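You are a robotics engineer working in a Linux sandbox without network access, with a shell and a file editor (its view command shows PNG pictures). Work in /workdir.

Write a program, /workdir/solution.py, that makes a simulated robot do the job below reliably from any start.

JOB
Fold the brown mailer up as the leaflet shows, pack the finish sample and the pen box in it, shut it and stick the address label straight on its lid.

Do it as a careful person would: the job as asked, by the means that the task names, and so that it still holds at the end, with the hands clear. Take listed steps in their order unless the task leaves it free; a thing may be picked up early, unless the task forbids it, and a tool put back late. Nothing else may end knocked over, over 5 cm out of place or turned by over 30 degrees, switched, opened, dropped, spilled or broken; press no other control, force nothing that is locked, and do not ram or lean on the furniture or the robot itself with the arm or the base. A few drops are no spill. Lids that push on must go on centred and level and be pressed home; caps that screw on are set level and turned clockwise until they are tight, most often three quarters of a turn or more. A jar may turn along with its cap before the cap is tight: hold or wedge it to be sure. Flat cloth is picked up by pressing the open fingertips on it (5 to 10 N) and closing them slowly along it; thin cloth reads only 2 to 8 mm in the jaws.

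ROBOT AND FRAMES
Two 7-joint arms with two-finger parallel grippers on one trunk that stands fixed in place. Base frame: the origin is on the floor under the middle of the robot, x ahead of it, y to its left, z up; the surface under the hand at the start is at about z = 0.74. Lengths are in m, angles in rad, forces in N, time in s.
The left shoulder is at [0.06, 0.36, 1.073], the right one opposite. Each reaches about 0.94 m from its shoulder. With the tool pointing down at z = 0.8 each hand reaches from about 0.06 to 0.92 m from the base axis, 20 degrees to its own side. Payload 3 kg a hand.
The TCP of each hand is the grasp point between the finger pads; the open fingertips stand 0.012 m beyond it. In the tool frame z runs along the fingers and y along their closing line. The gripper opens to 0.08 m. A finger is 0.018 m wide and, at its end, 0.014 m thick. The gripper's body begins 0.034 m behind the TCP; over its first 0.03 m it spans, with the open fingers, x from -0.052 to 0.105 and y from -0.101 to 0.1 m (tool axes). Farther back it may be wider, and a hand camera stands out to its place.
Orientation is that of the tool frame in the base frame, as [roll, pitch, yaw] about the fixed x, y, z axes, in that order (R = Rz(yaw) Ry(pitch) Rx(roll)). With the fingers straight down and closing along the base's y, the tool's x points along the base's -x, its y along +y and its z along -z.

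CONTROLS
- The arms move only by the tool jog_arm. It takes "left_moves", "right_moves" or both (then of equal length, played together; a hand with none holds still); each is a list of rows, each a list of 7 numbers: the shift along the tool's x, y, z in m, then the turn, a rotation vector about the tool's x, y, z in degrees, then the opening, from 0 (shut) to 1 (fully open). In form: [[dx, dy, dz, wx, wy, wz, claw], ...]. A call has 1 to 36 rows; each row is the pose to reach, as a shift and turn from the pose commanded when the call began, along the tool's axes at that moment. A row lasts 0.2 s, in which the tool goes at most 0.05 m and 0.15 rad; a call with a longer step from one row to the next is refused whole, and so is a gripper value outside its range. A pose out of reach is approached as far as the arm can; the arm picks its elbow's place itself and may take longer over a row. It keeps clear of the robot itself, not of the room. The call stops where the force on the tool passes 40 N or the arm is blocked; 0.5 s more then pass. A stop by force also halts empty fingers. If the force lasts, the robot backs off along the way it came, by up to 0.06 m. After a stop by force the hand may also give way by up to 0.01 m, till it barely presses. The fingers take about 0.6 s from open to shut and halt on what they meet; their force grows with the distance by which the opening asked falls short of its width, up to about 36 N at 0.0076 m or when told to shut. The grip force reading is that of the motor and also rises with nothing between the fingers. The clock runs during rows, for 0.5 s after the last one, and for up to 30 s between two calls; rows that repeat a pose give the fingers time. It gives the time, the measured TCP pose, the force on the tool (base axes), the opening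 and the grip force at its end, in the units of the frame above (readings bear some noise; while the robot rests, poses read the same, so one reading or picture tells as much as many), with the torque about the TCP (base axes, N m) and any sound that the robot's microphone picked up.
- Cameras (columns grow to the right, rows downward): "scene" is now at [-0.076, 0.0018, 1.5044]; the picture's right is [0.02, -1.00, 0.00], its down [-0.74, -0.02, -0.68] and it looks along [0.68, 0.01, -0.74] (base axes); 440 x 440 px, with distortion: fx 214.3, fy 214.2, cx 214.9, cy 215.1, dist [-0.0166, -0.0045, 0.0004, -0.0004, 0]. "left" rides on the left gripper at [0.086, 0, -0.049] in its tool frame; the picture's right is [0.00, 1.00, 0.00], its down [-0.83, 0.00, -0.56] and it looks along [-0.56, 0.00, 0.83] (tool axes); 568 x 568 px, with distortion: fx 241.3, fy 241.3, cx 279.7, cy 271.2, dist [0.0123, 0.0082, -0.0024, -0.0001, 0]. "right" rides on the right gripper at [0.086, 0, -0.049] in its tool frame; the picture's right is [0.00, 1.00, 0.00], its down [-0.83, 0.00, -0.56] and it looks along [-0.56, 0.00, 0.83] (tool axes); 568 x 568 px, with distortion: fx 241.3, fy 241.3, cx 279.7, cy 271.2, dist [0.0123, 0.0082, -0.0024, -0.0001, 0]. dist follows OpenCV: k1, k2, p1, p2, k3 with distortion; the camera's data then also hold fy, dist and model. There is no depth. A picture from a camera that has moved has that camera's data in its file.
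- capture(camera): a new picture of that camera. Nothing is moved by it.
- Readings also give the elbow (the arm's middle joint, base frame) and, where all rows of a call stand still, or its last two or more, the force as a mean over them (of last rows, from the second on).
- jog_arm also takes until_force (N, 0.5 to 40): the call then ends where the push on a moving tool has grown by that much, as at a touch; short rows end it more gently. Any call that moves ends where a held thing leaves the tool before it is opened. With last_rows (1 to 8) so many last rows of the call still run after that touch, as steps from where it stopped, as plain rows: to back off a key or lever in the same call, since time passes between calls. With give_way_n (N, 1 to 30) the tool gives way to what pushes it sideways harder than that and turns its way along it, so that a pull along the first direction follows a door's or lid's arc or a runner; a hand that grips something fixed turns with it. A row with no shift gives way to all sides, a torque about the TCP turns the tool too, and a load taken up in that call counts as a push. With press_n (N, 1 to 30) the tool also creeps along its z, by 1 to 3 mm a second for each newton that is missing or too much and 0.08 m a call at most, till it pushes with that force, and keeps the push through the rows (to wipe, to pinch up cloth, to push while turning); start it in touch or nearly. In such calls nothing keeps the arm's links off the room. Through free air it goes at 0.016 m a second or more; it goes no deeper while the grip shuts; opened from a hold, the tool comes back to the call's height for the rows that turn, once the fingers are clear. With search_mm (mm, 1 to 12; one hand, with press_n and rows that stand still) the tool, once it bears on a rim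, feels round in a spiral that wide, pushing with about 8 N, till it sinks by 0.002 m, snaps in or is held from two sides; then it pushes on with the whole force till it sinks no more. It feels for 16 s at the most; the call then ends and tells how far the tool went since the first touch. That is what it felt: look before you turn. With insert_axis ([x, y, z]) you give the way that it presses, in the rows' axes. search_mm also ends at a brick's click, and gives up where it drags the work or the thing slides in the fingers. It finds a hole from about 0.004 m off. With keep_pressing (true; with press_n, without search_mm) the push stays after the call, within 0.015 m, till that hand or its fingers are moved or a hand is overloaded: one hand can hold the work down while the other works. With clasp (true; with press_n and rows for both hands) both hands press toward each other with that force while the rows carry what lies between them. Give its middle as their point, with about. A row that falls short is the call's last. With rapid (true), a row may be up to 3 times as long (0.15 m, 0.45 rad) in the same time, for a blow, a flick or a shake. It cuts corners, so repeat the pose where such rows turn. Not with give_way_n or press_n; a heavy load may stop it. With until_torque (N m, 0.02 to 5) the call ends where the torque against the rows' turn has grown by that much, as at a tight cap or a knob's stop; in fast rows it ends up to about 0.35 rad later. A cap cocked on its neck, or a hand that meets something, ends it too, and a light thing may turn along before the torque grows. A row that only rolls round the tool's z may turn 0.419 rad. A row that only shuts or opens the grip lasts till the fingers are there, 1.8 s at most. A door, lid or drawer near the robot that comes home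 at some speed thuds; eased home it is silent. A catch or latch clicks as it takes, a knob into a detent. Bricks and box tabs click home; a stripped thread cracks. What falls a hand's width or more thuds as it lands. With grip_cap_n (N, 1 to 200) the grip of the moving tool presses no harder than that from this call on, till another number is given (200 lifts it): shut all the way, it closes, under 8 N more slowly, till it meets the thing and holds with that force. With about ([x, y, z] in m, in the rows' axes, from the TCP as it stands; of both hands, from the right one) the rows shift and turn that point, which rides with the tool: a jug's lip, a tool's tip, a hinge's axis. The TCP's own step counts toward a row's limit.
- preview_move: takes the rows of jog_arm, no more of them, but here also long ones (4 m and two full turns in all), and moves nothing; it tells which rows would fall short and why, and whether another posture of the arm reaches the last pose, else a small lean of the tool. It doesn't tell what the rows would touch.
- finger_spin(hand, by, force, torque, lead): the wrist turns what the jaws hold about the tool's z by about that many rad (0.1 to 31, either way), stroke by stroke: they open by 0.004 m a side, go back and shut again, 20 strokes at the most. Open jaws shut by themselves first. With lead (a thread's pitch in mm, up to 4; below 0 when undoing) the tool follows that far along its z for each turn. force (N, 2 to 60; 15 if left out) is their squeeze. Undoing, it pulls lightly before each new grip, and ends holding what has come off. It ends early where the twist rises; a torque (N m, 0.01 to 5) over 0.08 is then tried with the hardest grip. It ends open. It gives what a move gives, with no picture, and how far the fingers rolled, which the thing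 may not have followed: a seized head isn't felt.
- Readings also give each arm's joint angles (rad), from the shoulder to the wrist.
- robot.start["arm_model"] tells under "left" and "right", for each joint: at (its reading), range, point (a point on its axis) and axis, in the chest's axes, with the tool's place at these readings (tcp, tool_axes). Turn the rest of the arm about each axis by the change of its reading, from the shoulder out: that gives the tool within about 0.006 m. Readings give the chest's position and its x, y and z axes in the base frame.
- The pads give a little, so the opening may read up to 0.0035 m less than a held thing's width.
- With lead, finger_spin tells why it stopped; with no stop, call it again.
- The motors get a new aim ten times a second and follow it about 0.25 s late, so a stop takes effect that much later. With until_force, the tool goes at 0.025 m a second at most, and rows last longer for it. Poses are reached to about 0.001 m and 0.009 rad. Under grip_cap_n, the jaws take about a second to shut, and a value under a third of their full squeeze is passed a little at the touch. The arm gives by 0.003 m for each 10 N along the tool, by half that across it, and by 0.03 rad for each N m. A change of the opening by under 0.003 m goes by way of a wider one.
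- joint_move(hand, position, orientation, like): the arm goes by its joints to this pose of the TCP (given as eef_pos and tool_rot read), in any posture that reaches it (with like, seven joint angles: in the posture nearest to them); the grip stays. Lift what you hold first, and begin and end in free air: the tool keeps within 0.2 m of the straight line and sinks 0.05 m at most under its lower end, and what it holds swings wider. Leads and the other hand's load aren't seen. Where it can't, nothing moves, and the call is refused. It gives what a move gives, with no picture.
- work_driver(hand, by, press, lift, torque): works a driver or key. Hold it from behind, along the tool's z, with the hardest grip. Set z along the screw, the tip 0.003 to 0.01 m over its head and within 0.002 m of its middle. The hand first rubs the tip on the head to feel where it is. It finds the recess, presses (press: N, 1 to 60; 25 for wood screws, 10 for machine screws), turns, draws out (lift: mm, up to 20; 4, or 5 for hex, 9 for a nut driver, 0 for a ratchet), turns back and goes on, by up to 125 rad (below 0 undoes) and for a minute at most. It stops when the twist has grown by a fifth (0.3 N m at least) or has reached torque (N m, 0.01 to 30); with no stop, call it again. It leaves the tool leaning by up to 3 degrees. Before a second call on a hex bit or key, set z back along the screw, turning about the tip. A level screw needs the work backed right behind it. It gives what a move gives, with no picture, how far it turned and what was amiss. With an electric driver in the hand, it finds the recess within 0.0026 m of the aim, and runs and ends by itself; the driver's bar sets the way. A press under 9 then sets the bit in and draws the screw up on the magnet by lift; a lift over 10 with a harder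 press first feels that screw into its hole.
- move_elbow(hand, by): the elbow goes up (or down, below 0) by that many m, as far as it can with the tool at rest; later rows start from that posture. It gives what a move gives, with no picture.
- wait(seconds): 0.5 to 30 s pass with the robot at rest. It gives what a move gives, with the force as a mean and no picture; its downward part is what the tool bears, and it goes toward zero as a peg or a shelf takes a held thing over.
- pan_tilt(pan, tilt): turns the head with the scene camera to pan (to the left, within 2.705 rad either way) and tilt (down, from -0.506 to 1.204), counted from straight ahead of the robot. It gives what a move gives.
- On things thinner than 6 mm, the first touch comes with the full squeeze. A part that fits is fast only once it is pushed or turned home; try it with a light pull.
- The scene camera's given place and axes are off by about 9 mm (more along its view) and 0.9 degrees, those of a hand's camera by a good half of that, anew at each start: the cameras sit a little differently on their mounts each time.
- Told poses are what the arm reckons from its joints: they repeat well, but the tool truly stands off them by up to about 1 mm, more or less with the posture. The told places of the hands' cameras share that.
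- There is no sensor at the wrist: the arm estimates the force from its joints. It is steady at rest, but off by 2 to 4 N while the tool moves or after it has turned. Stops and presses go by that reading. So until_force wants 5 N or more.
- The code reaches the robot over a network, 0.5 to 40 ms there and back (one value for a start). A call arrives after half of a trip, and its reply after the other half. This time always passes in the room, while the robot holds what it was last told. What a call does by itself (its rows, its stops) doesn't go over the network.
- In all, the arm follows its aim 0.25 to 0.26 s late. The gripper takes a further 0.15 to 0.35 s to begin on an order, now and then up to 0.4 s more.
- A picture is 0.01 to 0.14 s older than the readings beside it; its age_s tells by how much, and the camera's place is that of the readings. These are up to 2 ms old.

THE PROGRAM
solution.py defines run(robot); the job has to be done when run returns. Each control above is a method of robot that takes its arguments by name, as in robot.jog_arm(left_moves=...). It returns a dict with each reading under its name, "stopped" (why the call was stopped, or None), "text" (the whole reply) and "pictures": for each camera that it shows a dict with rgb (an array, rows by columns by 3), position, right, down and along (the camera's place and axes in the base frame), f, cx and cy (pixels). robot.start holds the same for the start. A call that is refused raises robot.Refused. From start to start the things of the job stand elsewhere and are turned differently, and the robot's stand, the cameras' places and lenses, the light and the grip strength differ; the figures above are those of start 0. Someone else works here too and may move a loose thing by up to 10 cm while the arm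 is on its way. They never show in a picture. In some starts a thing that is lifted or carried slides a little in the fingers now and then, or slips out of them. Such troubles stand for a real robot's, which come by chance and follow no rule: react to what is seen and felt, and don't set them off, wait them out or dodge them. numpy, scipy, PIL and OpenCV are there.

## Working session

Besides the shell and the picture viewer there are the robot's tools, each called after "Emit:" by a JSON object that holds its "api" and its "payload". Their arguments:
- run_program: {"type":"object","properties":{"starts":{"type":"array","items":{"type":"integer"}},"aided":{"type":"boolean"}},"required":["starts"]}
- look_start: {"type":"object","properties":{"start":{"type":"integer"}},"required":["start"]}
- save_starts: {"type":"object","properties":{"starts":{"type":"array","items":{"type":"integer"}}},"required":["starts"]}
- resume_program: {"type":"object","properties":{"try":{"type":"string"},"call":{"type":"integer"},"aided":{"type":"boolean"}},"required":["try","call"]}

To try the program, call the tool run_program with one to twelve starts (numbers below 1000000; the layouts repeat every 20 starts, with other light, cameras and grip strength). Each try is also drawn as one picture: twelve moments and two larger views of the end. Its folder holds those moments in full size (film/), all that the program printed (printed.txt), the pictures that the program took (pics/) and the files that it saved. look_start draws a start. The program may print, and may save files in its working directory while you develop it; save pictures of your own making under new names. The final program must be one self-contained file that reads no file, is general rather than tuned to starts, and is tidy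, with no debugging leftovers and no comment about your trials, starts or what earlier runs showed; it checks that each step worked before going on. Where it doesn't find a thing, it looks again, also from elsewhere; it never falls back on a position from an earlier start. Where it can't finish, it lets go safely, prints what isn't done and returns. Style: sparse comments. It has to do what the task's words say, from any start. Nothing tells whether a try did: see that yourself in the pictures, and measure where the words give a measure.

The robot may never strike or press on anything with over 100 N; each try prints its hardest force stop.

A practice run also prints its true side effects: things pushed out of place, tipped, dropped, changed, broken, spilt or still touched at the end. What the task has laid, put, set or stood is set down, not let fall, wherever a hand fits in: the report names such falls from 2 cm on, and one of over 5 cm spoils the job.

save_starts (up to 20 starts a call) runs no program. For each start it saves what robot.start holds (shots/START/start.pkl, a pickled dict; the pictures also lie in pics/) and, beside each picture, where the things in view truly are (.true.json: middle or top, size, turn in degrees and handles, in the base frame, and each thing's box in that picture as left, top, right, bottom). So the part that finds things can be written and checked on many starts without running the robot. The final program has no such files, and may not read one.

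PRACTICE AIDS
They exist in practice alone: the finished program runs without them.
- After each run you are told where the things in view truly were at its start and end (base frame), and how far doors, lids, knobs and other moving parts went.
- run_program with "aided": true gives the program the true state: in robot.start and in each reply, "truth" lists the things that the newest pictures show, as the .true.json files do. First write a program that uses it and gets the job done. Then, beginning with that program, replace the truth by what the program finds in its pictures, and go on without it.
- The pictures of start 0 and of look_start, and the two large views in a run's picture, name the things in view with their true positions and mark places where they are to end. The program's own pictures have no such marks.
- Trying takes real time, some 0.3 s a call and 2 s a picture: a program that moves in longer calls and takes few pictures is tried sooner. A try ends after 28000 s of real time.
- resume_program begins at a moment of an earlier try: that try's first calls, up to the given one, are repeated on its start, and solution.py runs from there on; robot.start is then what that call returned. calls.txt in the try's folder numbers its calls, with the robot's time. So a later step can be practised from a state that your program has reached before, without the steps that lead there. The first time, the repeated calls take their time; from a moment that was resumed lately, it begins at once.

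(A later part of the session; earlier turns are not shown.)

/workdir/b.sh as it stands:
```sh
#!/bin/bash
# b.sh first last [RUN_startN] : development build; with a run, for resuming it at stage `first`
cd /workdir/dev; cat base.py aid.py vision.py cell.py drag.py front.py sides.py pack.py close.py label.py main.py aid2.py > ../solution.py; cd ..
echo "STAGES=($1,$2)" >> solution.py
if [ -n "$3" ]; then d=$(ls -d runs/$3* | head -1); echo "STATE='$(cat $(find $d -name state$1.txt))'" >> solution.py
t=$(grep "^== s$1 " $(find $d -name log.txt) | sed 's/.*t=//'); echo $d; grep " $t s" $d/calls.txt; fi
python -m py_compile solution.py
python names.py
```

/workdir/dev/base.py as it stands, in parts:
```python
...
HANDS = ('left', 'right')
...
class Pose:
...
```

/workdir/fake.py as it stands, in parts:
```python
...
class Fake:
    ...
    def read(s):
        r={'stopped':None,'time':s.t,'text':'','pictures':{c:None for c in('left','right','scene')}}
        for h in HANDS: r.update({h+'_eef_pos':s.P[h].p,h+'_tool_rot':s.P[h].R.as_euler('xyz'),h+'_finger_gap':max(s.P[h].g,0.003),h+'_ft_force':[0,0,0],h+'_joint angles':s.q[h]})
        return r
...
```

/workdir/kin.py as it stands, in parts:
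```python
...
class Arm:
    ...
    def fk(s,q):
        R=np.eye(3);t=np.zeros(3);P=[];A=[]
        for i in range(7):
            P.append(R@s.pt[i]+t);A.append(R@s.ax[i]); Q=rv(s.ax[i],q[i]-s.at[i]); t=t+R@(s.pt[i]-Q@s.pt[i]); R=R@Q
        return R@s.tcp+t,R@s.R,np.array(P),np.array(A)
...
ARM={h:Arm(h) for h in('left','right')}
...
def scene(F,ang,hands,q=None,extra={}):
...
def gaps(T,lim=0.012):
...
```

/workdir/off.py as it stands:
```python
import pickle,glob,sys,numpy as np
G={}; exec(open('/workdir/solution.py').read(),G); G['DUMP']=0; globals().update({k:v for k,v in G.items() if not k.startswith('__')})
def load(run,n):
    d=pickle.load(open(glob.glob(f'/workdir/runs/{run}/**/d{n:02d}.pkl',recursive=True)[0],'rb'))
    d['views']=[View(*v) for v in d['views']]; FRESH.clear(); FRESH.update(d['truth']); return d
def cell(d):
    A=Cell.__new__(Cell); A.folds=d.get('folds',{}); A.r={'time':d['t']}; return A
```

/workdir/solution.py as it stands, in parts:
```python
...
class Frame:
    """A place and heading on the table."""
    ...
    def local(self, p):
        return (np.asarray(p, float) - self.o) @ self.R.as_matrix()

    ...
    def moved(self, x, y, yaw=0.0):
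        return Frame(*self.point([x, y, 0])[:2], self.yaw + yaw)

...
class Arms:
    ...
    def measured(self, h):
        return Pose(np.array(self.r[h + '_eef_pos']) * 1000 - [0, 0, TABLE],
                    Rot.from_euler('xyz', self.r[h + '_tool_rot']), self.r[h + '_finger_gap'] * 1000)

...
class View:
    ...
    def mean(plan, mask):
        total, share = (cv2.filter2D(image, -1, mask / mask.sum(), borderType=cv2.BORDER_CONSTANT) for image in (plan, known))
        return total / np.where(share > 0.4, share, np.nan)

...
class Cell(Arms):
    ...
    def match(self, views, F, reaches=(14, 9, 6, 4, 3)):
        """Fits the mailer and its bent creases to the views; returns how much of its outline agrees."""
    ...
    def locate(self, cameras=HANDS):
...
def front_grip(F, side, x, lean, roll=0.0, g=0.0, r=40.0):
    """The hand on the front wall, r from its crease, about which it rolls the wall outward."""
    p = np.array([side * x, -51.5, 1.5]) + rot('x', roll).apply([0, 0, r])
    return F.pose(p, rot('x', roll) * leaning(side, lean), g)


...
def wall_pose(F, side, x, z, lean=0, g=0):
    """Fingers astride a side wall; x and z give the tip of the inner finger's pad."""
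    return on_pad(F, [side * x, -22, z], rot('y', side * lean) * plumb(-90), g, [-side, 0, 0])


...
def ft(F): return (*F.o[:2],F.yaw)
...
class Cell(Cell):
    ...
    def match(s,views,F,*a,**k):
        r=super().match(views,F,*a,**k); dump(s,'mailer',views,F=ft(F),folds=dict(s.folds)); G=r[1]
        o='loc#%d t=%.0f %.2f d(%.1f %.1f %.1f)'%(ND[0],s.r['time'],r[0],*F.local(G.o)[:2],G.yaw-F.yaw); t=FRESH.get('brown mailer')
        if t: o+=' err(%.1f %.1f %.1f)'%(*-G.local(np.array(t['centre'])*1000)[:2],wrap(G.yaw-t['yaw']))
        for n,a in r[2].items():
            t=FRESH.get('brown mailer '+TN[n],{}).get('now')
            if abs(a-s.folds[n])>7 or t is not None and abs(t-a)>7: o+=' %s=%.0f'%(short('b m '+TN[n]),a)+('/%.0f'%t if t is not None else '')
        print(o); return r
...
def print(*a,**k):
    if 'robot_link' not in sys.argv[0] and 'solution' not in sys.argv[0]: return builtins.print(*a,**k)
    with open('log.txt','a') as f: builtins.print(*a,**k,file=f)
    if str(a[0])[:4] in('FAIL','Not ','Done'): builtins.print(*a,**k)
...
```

```bash
cd /workdir; for s in 16 19 11; do echo $s; W=230 ./lg 074_start$s | grep -E "^(dragged|STOP)" | grep -v "as much as"; done; ./lg 074_start11 3 3; grep -n "52, 2" solution.py; python - <<'E'
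import pickle
for i in (0,16): print(pickle.load(open(f'shots/{i}/start.pkl','rb'))['arm_model']['left']['point'])
E
```

```text
16
dragged 286 t=69 M(0 12 1) 3/0  l(-3 0 15|0.0)e(-1 1 4/0) r(2 4 12|0.0)e(0 3 5/1)
dragged 289 t=77 M(1 3 2) 0/0  l(-1 1 16|0.0)e(1 1 4/0) r(4 4 8|0.0)e(0 3 4/1) SINGl[-0.1,0.2,0.5,3.0,0.1,0.1,0.5]
STOP 245.5 None ['row 17 (row 17: the arm would meet the other arm; short by 0.005 m and 0.105 rad)'] [[0.37, 0.255, 0.044, 2.59, 1.155, 0.349, -0.689]]
19
STOP 78.6 stopped in row 23 (left hand): the force on the tool passed its limit at 40 N (the reading [] []
dragged 265 t=79 M(63 -89 1) 22/0  l(1 2 0|1.2) r(1 -1 1|0.0)
dragged 286 t=98 M(15 -4 1) 4/0  l(-4 -3 10|0.0)e(1 -1 5/0) r(4 -4 12|0.0)e(3 0 5/0)
dragged 264 t=116 M(7 3 2) 4/0  l(-6 -1 11|0.0)e(0 1 5/0) r(1 5 9|0.0)e(0 4 4/1)
dragged 285 t=127 M(3 6 2) 2/0  l(1 -7 14|0.0)e(1 0 5/0) r(0 6 7|0.0)e(0 3 5/1)
STOP 291.3 None ['row 17 (row 17: the arm would meet the other arm; short by 0.005 m and 0.105 rad)'] [[0.323, 0.269, 0.077, 2.566, 1.124, 0.353, -0.67]]
11
dragged 253 t=85 M(-14 -4 2) -5/0  l(-2 -4 13|0.0)e(-2 -2 5/1) r(-4 4 12|0.0)e(-3 -1 5/0)
dragged 196 t=100 M(-47 1 2) -21/0  l(-5 0 12|0.0)e(-3 0 4/1) r(6 1 12|0.0)e(0 0 5/0)
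STOP 117.1 stopped in row 34 (left hand): the force on the tool passed its limit at 40 N (the reading [] []
dragged 226 t=117 M(-61 37 2) -39/0  l(0 -3 0|14.0) r(0 0 0|0.0)
dragged 247 t=140 M(-6 3 2) -4/0  l(1 5 13|0.0)e(0 5 4/1) r(2 -4 13|0.0)e(0 0 5/0)
dragged 288 t=150 M(0 4 2) 0/0  l(-2 5 12|0.0)e(0 4 4/1) r(1 4 11|0.0)e(0 3 5/1)
STOP 176.6 None ['row 4 (row 4: the arm would meet the other arm; short by 0.003 m and 0.052 rad)'] [[-0.326, 1.264, 1.187, 2.086, -0.908, 1.108, -0.159]]
== s3 t=151.0
under t=165 M(2 4 23) 0/15 BW=7 FW=2 L=8 l(-1 0 9|56.1)e(1 2 4/0) r(2 -2 -2|54.3)
fgrip t=172 M(2 -6 11) 0/9 FW=44 L=1 l(-3 0 1|56.1) r(0 2 0|2.5)
STOP 175.3 stopped in row 9 (right hand): the force on the tool changed by as much as was asked; the  [] []
r34 t=175 M(1 0 2) 0/0 BW=0 FW=89 l(-2 1 2|56.1) r(-1 1 1|2.5)
STOP 176.6 None ['row 4 (row 4: the arm would meet the other arm; short by 0.003 m and 0.052 rad)'] [[-0.326, 1.264, 1.187, 2.086, -0.908, 1.108, -0.159]]
FAILED a move was cut short: out of reach
880:    return front_grip(F, side, 52, 28, roll, r=45)
[[0.06, 0.36, 0.0], [0.06, 0.36, 0.0], [0.0479, 0.3603, 0.3158], [0.1303, 0.3588, 0.3189], [0.51, 0.352, 0.2189], [0.51, 0.352, 0.2189], [0.598, 0.3505, 0.1119]]
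[[0.06, 0.36, 0.0], [0.06, 0.36, 0.0], [0.0221, 0.3518, 0.3136], [0.1023, 0.3682, 0.3237], [0.4348, 0.4365, 0.1261], [0.4348, 0.4365, 0.1261], [0.5209, 0.4542, 0.0191]]
```

View /workdir/runs/074_start16/film.png

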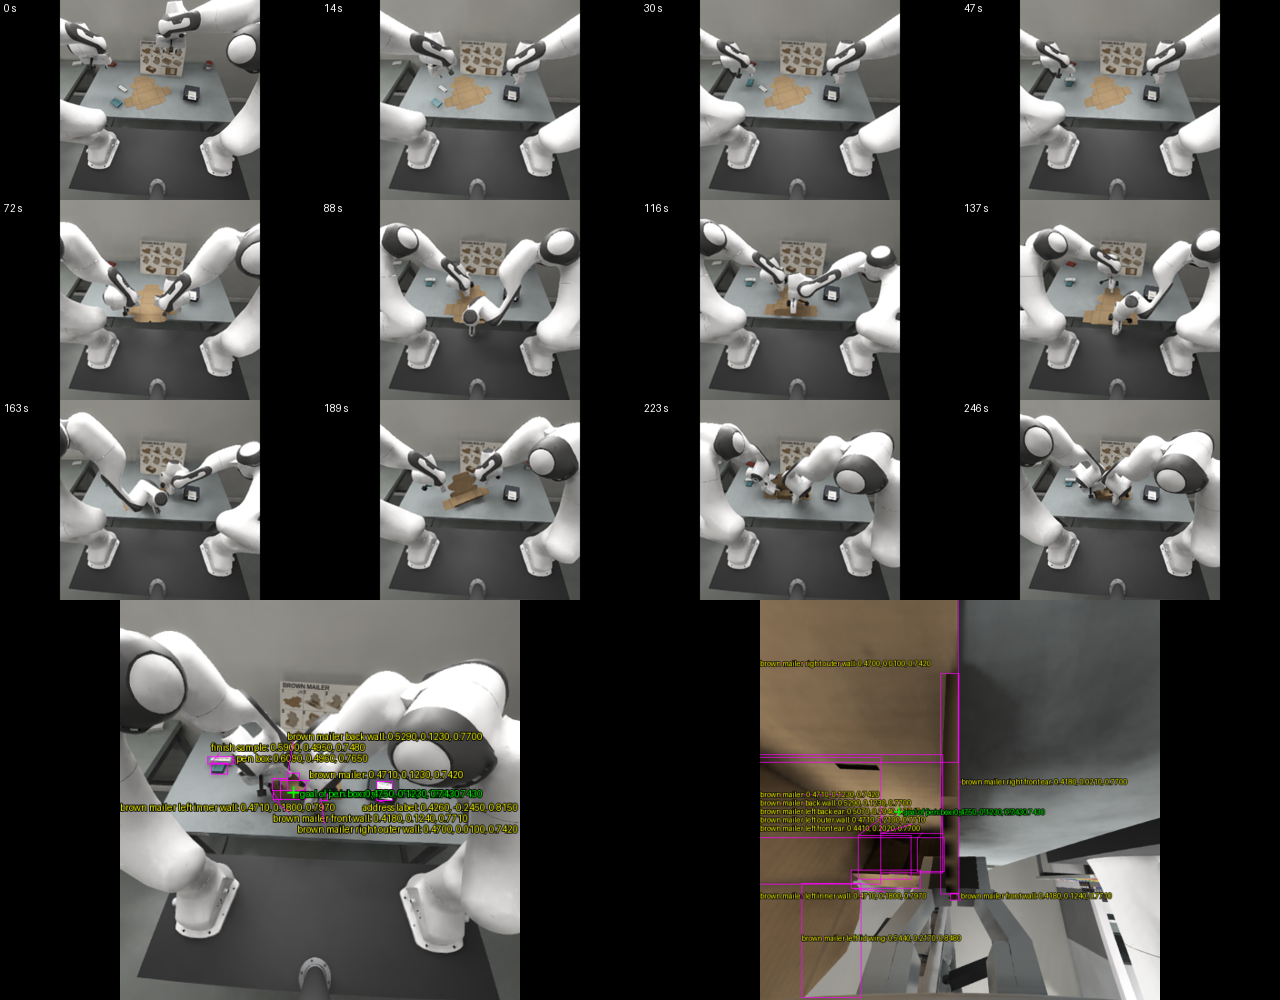

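```bash
cd /workdir && diff <(sed -n '/^def wall_pose/,/^def carry/p' runs/062_start16/solution.py) <(sed -n '/^def wall_pose/,/^def carry/p' solution.py); cat > t7.py <<'E'
from off import *
import re
for run,ns in(('074_start19',range(11,16)),('074_start11',range(9,20)),('072_start19',range(11,14)),('072_start3',range(14,20))):
    prev=None
    for n in ns:
        try: d=load(run,n)
        except IndexError: break
        if d['kind']!='mailer': continue
        A=cell(d); sh,F,_=G['Cell'].__mro__[1].match(A,d['views'],Frame(*d['F']),(24,14,9,6,4,3))
        if sh<.7: continue
        v=d['views'][0]; tips=[np.r_[v.hands[i][4:],v.hands[i+1][4:]].mean(0) for i in(0,3)]
        class B:
            edge=345 if '19' in run else 295; places={'address label':Frame(599,-408,-67) if '19' in run else Frame(379,-281,-82)}
            def move(s,p,**k): s.p=p
        b=B(); G['land']=G['show']=lambda *a:0; G['drag'](b,F,Frame(b.edge+70,80,-90))
        print(run,n,np.round(ft(F)),[(F.local(p[0].p).round()[:2].tolist(),p[0].p.round()[:2].tolist(),p[-1].p.round()[:2].tolist()) for p in b.p.values()])
E
python t7.py
```

```text
7c7
<     return front_grip(F, side, 52, 24, roll, r=45)
---
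>     return front_grip(F, side, 52, 28, roll, r=45)
30a31
>     A.folds.update({'outer' + SIDE[side]: 46, 'ridge' + SIDE[side]: 40, 'inner' + SIDE[side]: 19, 'back': max(A.folds['back'], 81)})
56a58
>     A.folds.update({name + SIDE[side]: 90 for name in ('outer', 'ridge', 'inner', 'front ear', 'back ear')}, back=87)
79c81
< def carry(A, F, G, h):
---
> def carry(A, G, h):
074_start19 11 [ 565. -122.   21.] [([34.0, 236.0], [512.0, 110.0], [537.0, 265.0]), ([-65.0, -42.0], [520.0, -184.0], [418.0, -4.0])]
074_start19 13 [543. -58.  17.] [([34.0, 235.0], [505.0, 177.0], [549.0, 262.0]), ([-35.0, -87.0], [536.0, -151.0], [437.0, -48.0])]
074_start19 14 [543. -58.  17.] [([34.0, 235.0], [505.0, 177.0], [549.0, 262.0]), ([-35.0, -87.0], [536.0, -151.0], [437.0, -48.0])]
074_start19 15 [543. -58.  17.] [([34.0, 235.0], [505.0, 177.0], [549.0, 262.0]), ([-35.0, -87.0], [536.0, -151.0], [437.0, -48.0])]
074_start11 11 [557.  36. 114.] [([171.0, -22.0], [507.0, 201.0], [353.0, 245.0]), ([-56.0, 115.0], [476.0, -62.0], [437.0, -7.0])]
074_start11 12 [481. 109. 135.] [([33.0, -85.0], [518.0, 192.0], [361.0, 196.0]), ([-15.0, 153.0], [382.0, -9.0], [489.0, -11.0])]
074_start11 14 [ 470.  138. -181.] [([-99.0, -78.0], [570.0, 215.0], [368.0, 228.0]), ([21.0, 194.0], [446.0, -55.0], [563.0, 3.0])]
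074_start11 15 [ 470.  138. -181.] [([-99.0, -78.0], [570.0, 215.0], [368.0, 228.0]), ([21.0, 194.0], [446.0, -55.0], [563.0, 3.0])]
074_start11 16 [ 470.  138. -181.] [([-99.0, -78.0], [570.0, 215.0], [368.0, 228.0]), ([21.0, 194.0], [446.0, -55.0], [563.0, 2.0])]
074_start11 18 [ 458.  139. -155.] [([-164.0, -29.0], [594.0, 234.0], [361.0, 249.0]), ([90.0, 141.0], [436.0, -27.0], [534.0, -4.0])]
074_start11 19 [ 458.  139. -155.] [([-164.0, -29.0], [594.0, 234.0], [361.0, 249.0]), ([90.0, 141.0], [436.0, -27.0], [534.0, -4.0])]
072_start19 11 [ 565. -122.   20.] [([-46.0, 235.0], [442.0, 84.0], [461.0, 271.0]), ([-65.0, -42.0], [518.0, -183.0], [417.0, -3.0])]
072_start19 12 [500.  22.  -1.] [([-46.0, 233.0], [457.0, 255.0], [641.0, 193.0]), ([99.0, -79.0], [599.0, -58.0], [414.0, -66.0])]
072_start19 13 [469.  38. -56.] [([-172.0, 22.0], [391.0, 192.0], [467.0, 248.0]), ([166.0, -32.0], [536.0, -117.0], [411.0, -88.0])]
072_start3 14 [576.  44.  74.] [([97.0, 177.0], [433.0, 187.0], [405.0, 237.0]), ([-125.0, 38.0], [504.0, -65.0], [362.0, -21.0])]
072_start3 15 [483.  48.  52.] [([35.0, 239.0], [317.0, 223.0], [516.0, 255.0]), ([-62.0, -40.0], [476.0, -26.0], [356.0, 7.0])]
072_start3 16 [459.  25.  -4.] [([-46.0, 233.0], [431.0, 261.0], [598.0, 183.0]), ([104.0, 1.0], [563.0, 19.0], [431.0, -37.0])]
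072_start3 17 [424.  30. -58.] [([-172.0, 22.0], [353.0, 188.0], [417.0, 248.0]), ([106.0, -4.0], [476.0, -62.0], [389.0, -28.0])]
072_start3 18 [404.  76. -87.] [([-169.0, -34.0], [360.0, 243.0], [331.0, 248.0]), ([123.0, -38.0], [374.0, -49.0], [327.0, -43.0])]
072_start3 19 [367.  80. -90.] [([-168.0, -34.0], [333.0, 248.0], [331.0, 248.0]), ([123.0, -38.0], [330.0, -44.0], [327.0, -43.0])]
```

```bash
cd /workdir && diff <(sed -n '/^def front_grip/,/^def raise_front/p;/^def leaning/,/^def unwind/p;/    def move/,/    def go/p' runs/062_start16/solution.py) <(sed -n '/^def front_grip/,/^def raise_front/p;/^def leaning/,/^def unwind/p;/    def move/,/    def go/p' solution.py) | head -50; grep -n -B1 -A1 "rolled" runs/062_start16/printed.txt | cut -c1-200
cat > dev/tmp.py <<'E'
def probe_(A):
    F=A.F; print(A.r['left_joint angles'],A.r['right_joint angles'])
    def rows(h,P):
        C=A.cmd[h]; inv=C.R.inv()
        return [np.r_[inv.apply(P.p-C.p)/1000,(inv*P.R).as_rotvec(degrees=True),P.g/80].tolist()]
    for x,lean,dy in((52,24,0),(52,28,0),(60,26,0),(52,26,8),(52,34,0)):
        o=[]
        for k in((56,76,40,52),(52,68,31,49),(49,60,22,46),(50,51,15,42),(52,42,8,37)):
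            lo,hi=-24,40
            while hi-lo>2:
                d=(lo+hi)/2
                r=A.robot.preview_move(left_moves=rows('left',wall_pose(F.moved(0,dy),-1,k[0]-d,*k[1:])),right_moves=rows('right',front_grip(F,1,x,lean,2,r=45)))
                if 'meet' in r['text']: hi=d
                else: lo=d
            o.append(lo)
        print(x,lean,dy,o)
JOB=(('',[None]*7+[probe_]),)
E
./b.sh 7 7 072_start16; cat dev/tmp.py >> solution.py
```

```text
54c54
<     def move(self, paths, v=240, w=42, jump=False, **options):
---
>     def move(self, paths, v=240, w=42, jump=False, retries=2, **options):
78a79,83
>                 shifted = re.search(r'row (\d+).*left the tool', self.r['stopped'] or '')
>                 if shifted and retries:
>                     rest = rows[first + min(int(shifted[1]), len(chunk)) - 1:]
>                     self.cmd.update({h: self.cmd[h].gap(rest[0][h].g) for h in paths})
>                     return self.move({h: [row[h] for row in rest] for h in paths}, v + 5, w + 0.5, jump, retries - 1, **options)
92a98,318
> def lab(A,tag,F,cam='right'):
>     if 'truth' not in A.r: return show(A,tag,None if F.o[1]<-150 else F)
>     for c in cam.split(): A.look(c)
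>     for t in A.r['truth']:
>         if t['name']=='address label': print(tag,'t=%.1f'%A.r['time'],'label (%.1f %.1f %.1f)'%tuple(F.local(np.array(t['centre'])*1000-[0,0,TABLE])),'yaw %.0f'%wrap(t['yaw']-F.yaw),{k:v for k,v in t.items() if k not in('name','centre','yaw','box')},*[' %s(%.0f %.0f %.0f|%.1f)'%(h[0],*F.R.inv().apply(A.force(h)),A.r[h+'_finger_gap']*1000) for h in HANDS])
> 
> 
> def rect(x0, x1, y0, y1):
>     return [(x0, y0), (x1, y0), (x1, y1), (x0, y1)]
> 
> 
> def whole(half):
>     return half + [(-x, y) for x, y in half[::-1]]
> 
> 
> def prism(outline, low, high):
>     return np.array([[(x, y, z) for x, y in outline] for z in (low, high)], float)
> 
> 
> # The blank, x to the right and y toward the lid: each panel's parent, a point of its crease, and its outline.
> EAR = [(80, 54), (123, 54), (127, 57), (127, 93), (102, 107.5), (80, 109)]
> WING = [(72, 114), (79, 114.5), (92.5, 121.3), (105, 132.4), (115, 145.4), (122, 158), (122, 186.6), (72, 204.5)]
> PANELS = {
>     'base': (None, None, rect(-83.2, 83.2, -51.5, 51.5)),
>     'front': ('base', (0, -51.5), whole([(80, -51.5), (80, -110), (11, -110), (9, -104), (4, -100)])),
>     'back': ('base', (0, 51.5), rect(-80, 80, 51.5, 110.7)),
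>     'lid': ('back', (0, 110.7), rect(-72, 72, 110.7, 210.2)),
>     'flap': ('lid', (0, 210.2), whole([(67.5, 210.2), (67.5, 244), (62, 257), (49, 263.4)])),
>     **{name + SIDE[side]: (parent.format(SIDE[side]), (side * crease, 0), [(side * x, y) for x, y in outline])
>        for side in SIDE for name, parent, crease, outline in (
>            ('front ear', 'front', 80, [(x, -y) for x, y in EAR]),
>            ('back ear', 'back', 80, EAR),
>            ('wing', 'lid', 72, WING),
>            ('outer', 'base', 83.2, rect(83.2, 142.3, -53, 53)),
>            ('ridge', 'outer{}', 142.3, rect(142.3, 149.1, -49, 49)),
>            ('inner', 'ridge{}', 149.1, [(149.1, -49), (206, -46), (206, 46), (149.1, 49)]))}}
> 
> 
> def mailer(folds):
21-== s4 t=203.3
22:rolled t=208 M(-1 0 2) 0/0 BW=76 FW=87 LFE=92 LIW=96 LOW=89 LWT=61 l(2 -4 4|28.7) r(-1 2 -1|2.6)
23-shut t=212 M(-4 0 6) 0/3 BW=77 FW=87 LBE=90 LFE=90 LIW=115 LWT=56 l(2 -1 -1|13.5) r(-1 1 1|2.6)
--
50-off t=278 M(-1 0 2) 0/0 RFE=89 RIW=12 ROW=46 RWT=47 l(2 3 0|2.6) r(1 -1 -4|0.0)
51:rolled t=283 M(0 0 2) 0/0 FW=87 RBE=89 RIW=57 ROW=89 RWT=98 BW? l(3 3 0|2.6) r(-1 1 -2|28.7)e(-1 2 -0/1)
52-shut t=286 M(2 0 6) 0/3 FW=87 RIW=108 RWT=70 BW? l(2 1 2|2.6) r(2 1 -7|10.2)e(0 2 -1/1)
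runs/072_start16
142 240.5 s jog_arm
143 240.5 s capture
```

Emit:
{"api": "resume_program", "payload": {"try": "072_start16", "call": 142, "aided": true}}

```text
start 16: the program ran to its end; ended at 241 s after 125 calls; force stops 0; side effects: parcel front is still touched; picture: runs/075_start16/film.png
truly, at the start (base frame, m): brown mailer middle [0.455, 0.114, 0.741], turned -66.0 degrees; finish sample middle [0.369, 0.372, 0.748], turned 56.0 degrees; brown mailer inside top [0.458, 0.116, 0.743], turned -66.0 degrees; pen box middle [0.522, 0.359, 0.748], turned -124.0 degrees; address label middle [0.426, -0.245, 0.815], turned -100.0 degrees; leaflet middle [0.815, 0.008, 0.873], turned -94.0 degrees; brown mailer left lid wing middle [0.563, 0.265, 0.741], turned to 0.0 degrees (shut 90.0, open 0.0); brown mailer left back ear middle [0.485, 0.24, 0.741], turned to 0.0 degrees (shut 90.0, open 0.0); brown mailer right inner wall middle [0.528, -0.048, 0.741], turned to -0.0 degrees (shut 90.0, open 0.0); brown mailer left inner wall middle [0.382, 0.276, 0.741], turned to -0.0 degrees (shut 90.0, open 0.0); brown mailer right back ear middle [0.569, 0.053, 0.741], turned to 0.0 degrees (shut 90.0, open 0.0); brown mailer right wall top middle [0.514, -0.019, 0.741], turned to -0.0 degrees (shut 90.0, open 0.0); brown mailer right lid wing middle [0.64, 0.094, 0.741], turned to 0.0 degrees (shut 90.0, open 0.0); brown mailer left wall top middle [0.395, 0.247, 0.741], turned to -0.0 degrees (shut 90.0, open 0.0); brown mailer right outer wall middle [0.501, 0.011, 0.741], turned to -0.0 degrees (shut 90.0, open 0.0); brown mailer left outer wall middle [0.408, 0.217, 0.741], turned to -0.0 degrees (shut 90.0, open 0.0)
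truly, at the end (base frame, m): brown mailer middle [0.471, 0.124, 0.742], turned -90.0 degrees; brown mailer inside top [0.475, 0.124, 0.743], turned -90.0 degrees; address label middle [0.426, -0.245, 0.815], turned -100.0 degrees; brown mailer right front ear middle [0.418, 0.022, 0.77], turned to 0.1 degrees (shut 90.0, open 0.0); brown mailer front wall middle [0.418, 0.124, 0.771], turned to 87.2 degrees (shut 90.0, open 0.0); brown mailer left inner wall middle [0.471, 0.243, 0.819], turned to 26.1 degrees (shut 90.0, open 0.0); brown mailer left wall top middle [0.471, 0.249, 0.788], turned to 32.6 degrees (shut 90.0, open 0.0); brown mailer right outer wall middle [0.471, 0.011, 0.742], turned to 0.8 degrees (shut 90.0, open 0.0); brown mailer left outer wall middle [0.471, 0.228, 0.763], turned to 46.1 degrees (shut 90.0, open 0.0); brown mailer right wall top middle [0.471, -0.021, 0.743], turned to 0.5 degrees (shut 90.0, open 0.0); brown mailer left front ear middle [0.441, 0.203, 0.771], turned to 94.5 degrees (shut 90.0, open 0.0); brown mailer right back ear middle [0.53, 0.022, 0.769], turned to -1.1 degrees (shut 90.0, open 0.0); brown mailer left back ear middle [0.507, 0.204, 0.774], turned to 89.4 degrees (shut 90.0, open 0.0); brown mailer back wall middle [0.53, 0.124, 0.77], turned to 76.0 degrees (shut 90.0, open 0.0); brown mailer left lid wing middle [0.545, 0.218, 0.848], turned to 1.4 degrees (shut 90.0, open 0.0); brown mailer right inner wall middle [0.471, -0.053, 0.744], turned to 0.4 degrees (shut 90.0, open 0.0)
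truly, parts that move: brown mailer left lid wing turns from 90 (shut) to 0 (open) degrees: 0 at the start, 0 to 1.4 on the way, 1.4 at the end; brown mailer left back ear turns from 90 (shut) to 0 (open) degrees: 0 at the start, 0 to 89.4 on the way, 89.4 at the end; brown mailer right inner wall turns from 90 (shut) to 0 (open) degrees: -0 at the start, -0 to 0.4 on the way, 0.4 at the end; brown mailer left inner wall turns from 90 (shut) to 0 (open) degrees: -0 at the start, -0 to 26.1 on the way, 26.1 at the end; brown mailer right back ear turns from 90 (shut) to 0 (open) degrees: 0 at the start, -1.1 to 0 on the way, -1.1 at the end; brown mailer right wall top turns from 90 (shut) to 0 (open) degrees: -0 at the start, -0 to 0.5 on the way, 0.5 at the end; brown mailer right lid wing turns from 90 (shut) to 0 (open) degrees: 0 at the start, 0 to 0 on the way, 0 at the end; brown mailer left wall top turns from 90 (shut) to 0 (open) degrees: -0 at the start, -0 to 32.6 on the way, 32.6 at the end
```

```bash
cd /workdir && ./lg 075_start16
```

```text
== s7 t=240.5
[-0.047, 0.234, -0.094, 2.569, 1.19, 0.983, -1.171] [1.084, 0.503, -0.141, 2.215, 1.389, 0.276, -1.936]
52 24 0 [38.0, 38.0, 26.0, 4.0, 6.0]
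52 28 0 [38.0, 38.0, 36.0, 20.0, 26.0]
60 26 0 [38.0, 38.0, 38.0, 22.0, 24.0]
52 26 8 [38.0, 38.0, 30.0, 12.0, 12.0]
52 34 0 [38.0, 38.0, 38.0, 38.0, 38.0]
== s8 t=240.5
```

```bash
cd /workdir && cat > dev/tmp.py <<'E'
def pv(A,paths,**k):
    r=A.robot; cmd=dict(A.cmd); R=A.r; out=[]
    class P:
        def jog_arm(s,**m): out.append(r.preview_move(**m)['text']); return R
    A.robot=P(); A.move(paths,**k); A.robot=r; A.cmd=cmd; return ' '.join(out)[:260]
def probe_(A):
    F=A.locate()
    way = ((112, 86, 50, 50), (82, 88, 45, 52), (56, 76, 40, 52), (49, 60, 22, 46), (52, 42, 8, 37), (60, 26, 0, 28))
    L=[wall_pose(F,-1,*k) for k in way]
    print(pv(A,{'left':L},v=45)); print(pv(A,{'left':L,'right':A.cmd['right']},v=45)); print(pv(A,{'left':L},v=45,w=15))
    for P in L:
        A.move({'left':P},v=45); print(A.r['left_joint angles'],F.local(A.measured('left').p).round(),F.local(P.p).round())
JOB=(('',[None]*7+[probe_]),)
E
./b.sh 7 7 072_start16; cat dev/tmp.py >> solution.py
```

```text
runs/072_start16
142 240.5 s jog_arm
143 240.5 s capture
```

Emit:
{"api": "resume_program", "payload": {"try": "072_start16", "call": 142}}

```text
start 16: the program ran to its end; ended at 249 s after 11 calls; force stops 0; side effects: parcel front is still touched; parcel left side is still touched; parcel left inner is still touched; picture: runs/076_start16/film.png
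truly, at the start (base frame, m): brown mailer middle [0.455, 0.114, 0.741], turned -66.0 degrees; finish sample middle [0.369, 0.372, 0.748], turned 56.0 degrees; brown mailer inside top [0.458, 0.116, 0.743], turned -66.0 degrees; pen box middle [0.522, 0.359, 0.748], turned -124.0 degrees; address label middle [0.426, -0.245, 0.815], turned -100.0 degrees; leaflet middle [0.815, 0.008, 0.873], turned -94.0 degrees; brown mailer left lid wing middle [0.563, 0.265, 0.741], turned to 0.0 degrees (shut 90.0, open 0.0); brown mailer left back ear middle [0.485, 0.24, 0.741], turned to 0.0 degrees (shut 90.0, open 0.0); brown mailer right inner wall middle [0.528, -0.048, 0.741], turned to -0.0 degrees (shut 90.0, open 0.0); brown mailer left inner wall middle [0.382, 0.276, 0.741], turned to -0.0 degrees (shut 90.0, open 0.0); brown mailer right back ear middle [0.569, 0.053, 0.741], turned to 0.0 degrees (shut 90.0, open 0.0); brown mailer right wall top middle [0.514, -0.019, 0.741], turned to -0.0 degrees (shut 90.0, open 0.0); brown mailer right lid wing middle [0.64, 0.094, 0.741], turned to 0.0 degrees (shut 90.0, open 0.0); brown mailer left wall top middle [0.395, 0.247, 0.741], turned to -0.0 degrees (shut 90.0, open 0.0); brown mailer right outer wall middle [0.501, 0.011, 0.741], turned to -0.0 degrees (shut 90.0, open 0.0); brown mailer left outer wall middle [0.408, 0.217, 0.741], turned to -0.0 degrees (shut 90.0, open 0.0)
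truly, at the end (base frame, m): brown mailer middle [0.471, 0.124, 0.742], turned -90.0 degrees; finish sample middle [0.589, 0.496, 0.748], turned 1.0 degrees; brown mailer inside top [0.475, 0.124, 0.743], turned -90.0 degrees; pen box middle [0.609, 0.497, 0.765], turned -90.0 degrees; address label middle [0.426, -0.245, 0.815], turned -100.0 degrees; brown mailer left wall top middle [0.471, 0.207, 0.802], turned to 62.8 degrees (shut 90.0, open 0.0); brown mailer left front ear middle [0.441, 0.202, 0.771], turned to 94.5 degrees (shut 90.0, open 0.0); brown mailer left inner wall middle [0.471, 0.177, 0.794], turned to 50.7 degrees (shut 90.0, open 0.0); brown mailer left outer wall middle [0.471, 0.209, 0.771], turned to 87.5 degrees (shut 90.0, open 0.0); brown mailer right front ear middle [0.418, 0.022, 0.77], turned to 0.1 degrees (shut 90.0, open 0.0); brown mailer front wall middle [0.418, 0.124, 0.771], turned to 87.2 degrees (shut 90.0, open 0.0); brown mailer left back ear middle [0.508, 0.204, 0.774], turned to 90.9 degrees (shut 90.0, open 0.0); brown mailer right outer wall middle [0.47, 0.011, 0.742], turned to 0.8 degrees (shut 90.0, open 0.0); brown mailer left lid wing middle [0.545, 0.218, 0.848], turned to 1.4 degrees (shut 90.0, open 0.0); brown mailer back wall middle [0.53, 0.124, 0.77], turned to 75.9 degrees (shut 90.0, open 0.0); brown mailer right wall top middle [0.47, -0.022, 0.743], turned to 0.5 degrees (shut 90.0, open 0.0)
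truly, parts that move: brown mailer left lid wing turns from 90 (shut) to 0 (open) degrees: 0 at the start, 0 to 1.4 on the way, 1.4 at the end; brown mailer left back ear turns from 90 (shut) to 0 (open) degrees: 0 at the start, 0 to 90.9 on the way, 90.9 at the end; brown mailer right inner wall turns from 90 (shut) to 0 (open) degrees: -0 at the start, -0 to 0.4 on the way, 0.4 at the end; brown mailer left inner wall turns from 90 (shut) to 0 (open) degrees: -0 at the start, -0 to 50.7 on the way, 50.7 at the end; brown mailer right back ear turns from 90 (shut) to 0 (open) degrees: 0 at the start, -1.1 to 0 on the way, -1.1 at the end; brown mailer right wall top turns from 90 (shut) to 0 (open) degrees: -0 at the start, -0 to 0.5 on the way, 0.5 at the end; brown mailer right lid wing turns from 90 (shut) to 0 (open) degrees: 0 at the start, 0 to 0 on the way, 0 at the end; brown mailer left wall top turns from 90 (shut) to 0 (open) degrees: -0 at the start, -0 to 62.8 on the way, 62.8 at the end
```

```bash
cd /workdir && W=300 ./lg 076_start16
```

```text
== s7 t=240.5
loc#1 t=240 0.85 d(0.8 -0.7 0.5)
left hand would fall short: row 17, 18, 19, 20 (row 17: the arm would meet the other arm; short by 0.004 m and 0.087 rad; another posture of the arm reaches the last pose)
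left hand would fall short: row 17, 18, 19, 20 (row 17: the arm would meet the other arm; short by 0.004 m and 0.087 rad; another posture of the arm reaches the last pose)
left hand would fall short: row 22, 23, 24, 25, 26, 27 (row 22: the arm would meet the other arm; short by 0.005 m and 0.105 rad; another posture of the arm reaches the last pose)
[0.059, 0.276, -0.079, 2.574, 1.333, 0.929, -1.201] [-137.  -22.   75.] [-137.  -22.   75.]
[0.133, 0.239, -0.026, 2.59, 1.375, 0.805, -1.131] [-109.  -22.   78.] [-109.  -22.   78.]
[0.202, 0.255, 0.023, 2.578, 1.419, 0.677, -1.079] [-83. -22.  69.] [-84. -22.  68.]
[0.36, 0.251, 0.045, 2.59, 1.19, 0.367, -0.723] [-75. -22.  62.] [-75. -22.  63.]
STOP 248.7 None ['row 1 (row 1: the arm would meet the other arm; short by 0.004 m and 0.087 rad)'] [[0.38, 0.253, 0.042, 2.594, 1.145, 0.335, -0.674]]
[0.38, 0.253, 0.042, 2.594, 1.145, 0.335, -0.674] [-74. -22.  61.] [-72. -22.  51.]
STOP 249.4 None ['row 1 (row 1: the arm would meet the other arm; short by 0.008 m and 0.122 rad)'] [[0.379, 0.255, 0.042, 2.594, 1.148, 0.337, -0.675]]
[0.379, 0.255, 0.042, 2.594, 1.148, 0.337, -0.675] [-74. -22.  61.] [-74. -22.  38.]
== s8 t=249.4
```

```bash
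cd /workdir && sed -n 60,120p kin.py; cat > t8.py <<'E'
from kin import *
exec(open('dev/base.py').read())
def chk(ql,qr,m=0.08):
    q={'left':np.array(ql),'right':np.array(qr)}; P={}
    for h in HANDS:
        t,R,pts,ax=ARM[h].fk(q[h]); P[h]=Pose(t,Rot.from_matrix(R),0.02); print(h,'elbow',(pts[3]*1000-[0,0,740]).round(),'wrist',(pts[5]*1000-[0,0,740]).round(),'ax6',ax[5].round(2))
    class F: R=Rot.identity(); o=np.array([2,2,.74]); yaw=0
    g=gaps(scene(F,{},P,q,{}),m); print(sorted((round(d),k) for k,d in g.items() if k[1][1]=='.')[:6])
chk([0.38,0.253,0.042,2.594,1.145,0.335,-0.674],[1.084,0.503,-0.141,2.215,1.389,0.276,-1.936])
E
python t8.py
```

```text
V['leaflet']=np.vstack([box((-.21,.21),(-.096,.096),[0]),box((-.21,.21),[0.0],[.265])])
xml='<mujoco><asset>'+''.join(f'<mesh name="{n}" vertex="{" ".join(map(str,v.ravel()))}"/>' for n,v in V.items())+'</asset><worldbody>'+''.join(f'<body name="{n}" mocap="true"><geom name="{n}" type="mesh" mesh="{n}"/></body>' for n in V)+'</worldbody></mujoco>'
M=mujoco.MjModel.from_xml_string(xml); D=mujoco.MjData(M); ID={n:i for i,n in enumerate(V)}
HULL={n:ConvexHull(v) for n,v in V.items()}
def scene(F,ang,hands,q=None,extra={}):
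    T={'table':(np.eye(3),np.zeros(3))}; FR=F.R.as_matrix()
    for n,(R,t) in panels(ang).items(): T[n]=(FR@R,FR@t+F.o)
    for n,(x,y,yaw) in extra.items(): T[n]=(rv([0,0,1],np.radians(yaw)),np.array([x,y,.74]))
    for h,P in hands.items():
        R=P.R.as_matrix()
        for n in HAND: T[h[0]+'.'+n]=(R,P.p)
        for n in FING:
            T[h[0]+'.'+n+'+']=(R,P.p+R[:,1]*P.g/2); T[h[0]+'.'+n+'-']=(R,P.p-R[:,1]*P.g/2)
        if q and h in q:
            _,_,J,A=ARM[h].fk(q[h])
            al=lambda z:Rot.align_vectors([z],[[0,0,1]])[0].as_matrix()
            T[h[0]+'.j6']=(al(A[5]),J[5]); T[h[0]+'.fore']=(al(J[3]-J[5]),J[5])
    return T
def gaps(T,lim=0.012):
    for n,(R,t) in T.items():
        D.mocap_pos[ID[n]]=t; mujoco.mju_mat2Quat(D.mocap_quat[ID[n]],np.ascontiguousarray(R).ravel())
    mujoco.mj_kinematics(M,D); out={}
    for a in T:
        if a[1:2]!='.': continue
        for b in T:
            if b[:2]==a[:2] or (a[0]=='r' and b[:2]=='l.'): continue
            L=lim*(2.5 if b[1:2]=='.' else 1); i,j=ID[a],ID[b]
            if np.linalg.norm(D.geom_xpos[i]-D.geom_xpos[j])>M.geom_rbound[i]+M.geom_rbound[j]+L: continue
            d=mujoco.mj_geomDistance(M,D,i,j,L,None)
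            if d<L-1e-6: out[a,b]=d*1000
    return out
def draw(T,c,az,el,scale=1000,size=400):
    d=-np.array([np.cos(np.radians(az))*np.cos(np.radians(el)),np.sin(np.radians(az))*np.cos(np.radians(el)),np.sin(np.radians(el))])
    r=np.array([-np.sin(np.radians(az)),np.cos(np.radians(az)),0]); B=np.array([r,np.cross(d,r),d])
    im=np.full((size,size,3),255,np.uint8); Z=np.full((size,size),1e9); Y,X=np.mgrid[:size,:size]
    for n,(R,t) in T.items():
        col=np.array({'l.':(120,160,255),'r.':(130,220,130),'ta':(200,200,200),'fe':(70,70,90),'le':(240,240,220)}.get(n[:2],(230,170,90)))
        P=(V[n]@R.T+t-c)@B.T*scale+[size/2,size/2,0]
        for f,e in zip(HULL[n].simplices,HULL[n].equations):
            N=B@R@e[:3]
            if N[2]>-1e-3: continue
            lo=np.clip(P[f,:2].min(0).astype(int)-1,0,size); hi=np.clip(P[f,:2].max(0).astype(int)+2,0,size)
            if (hi<=lo).any(): continue
            sl=np.s_[lo[1]:hi[1],lo[0]:hi[0]]; m=np.zeros((hi-lo)[::-1],np.uint8); cv2.fillConvexPoly(m,np.round((P[f,:2]-lo)*16).astype(np.int32),1,8,4)
            z=np.clip(P[f[0],2]-(N[0]*(X[sl]-P[f[0],0])+N[1]*(Y[sl]-P[f[0],1]))/N[2],P[f,2].min(),P[f,2].max()); k=(m>0)&(z<Z[sl])
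            Z[sl][k]=z[k]; im[sl][k]=col*(0.62+0.38*N@[-.4,-.6,-.69])
    return im
left elbow [206. 298. 618.] wrist [379. 217. 275.] ax6 [-0.63  0.73 -0.27]
right elbow [ 175. -168.  570.] wrist [327.  12. 256.] ax6 [0.34 0.85 0.39]
[(15, ('l.j6', 'r.j6')), (26, ('l.body', 'r.sbox')), (45, ('l.fore', 'r.j6')), (56, ('l.body', 'r.body')), (59, ('l.body', 'r.l7')), (59, ('l.pilot', 'r.j6'))]
```

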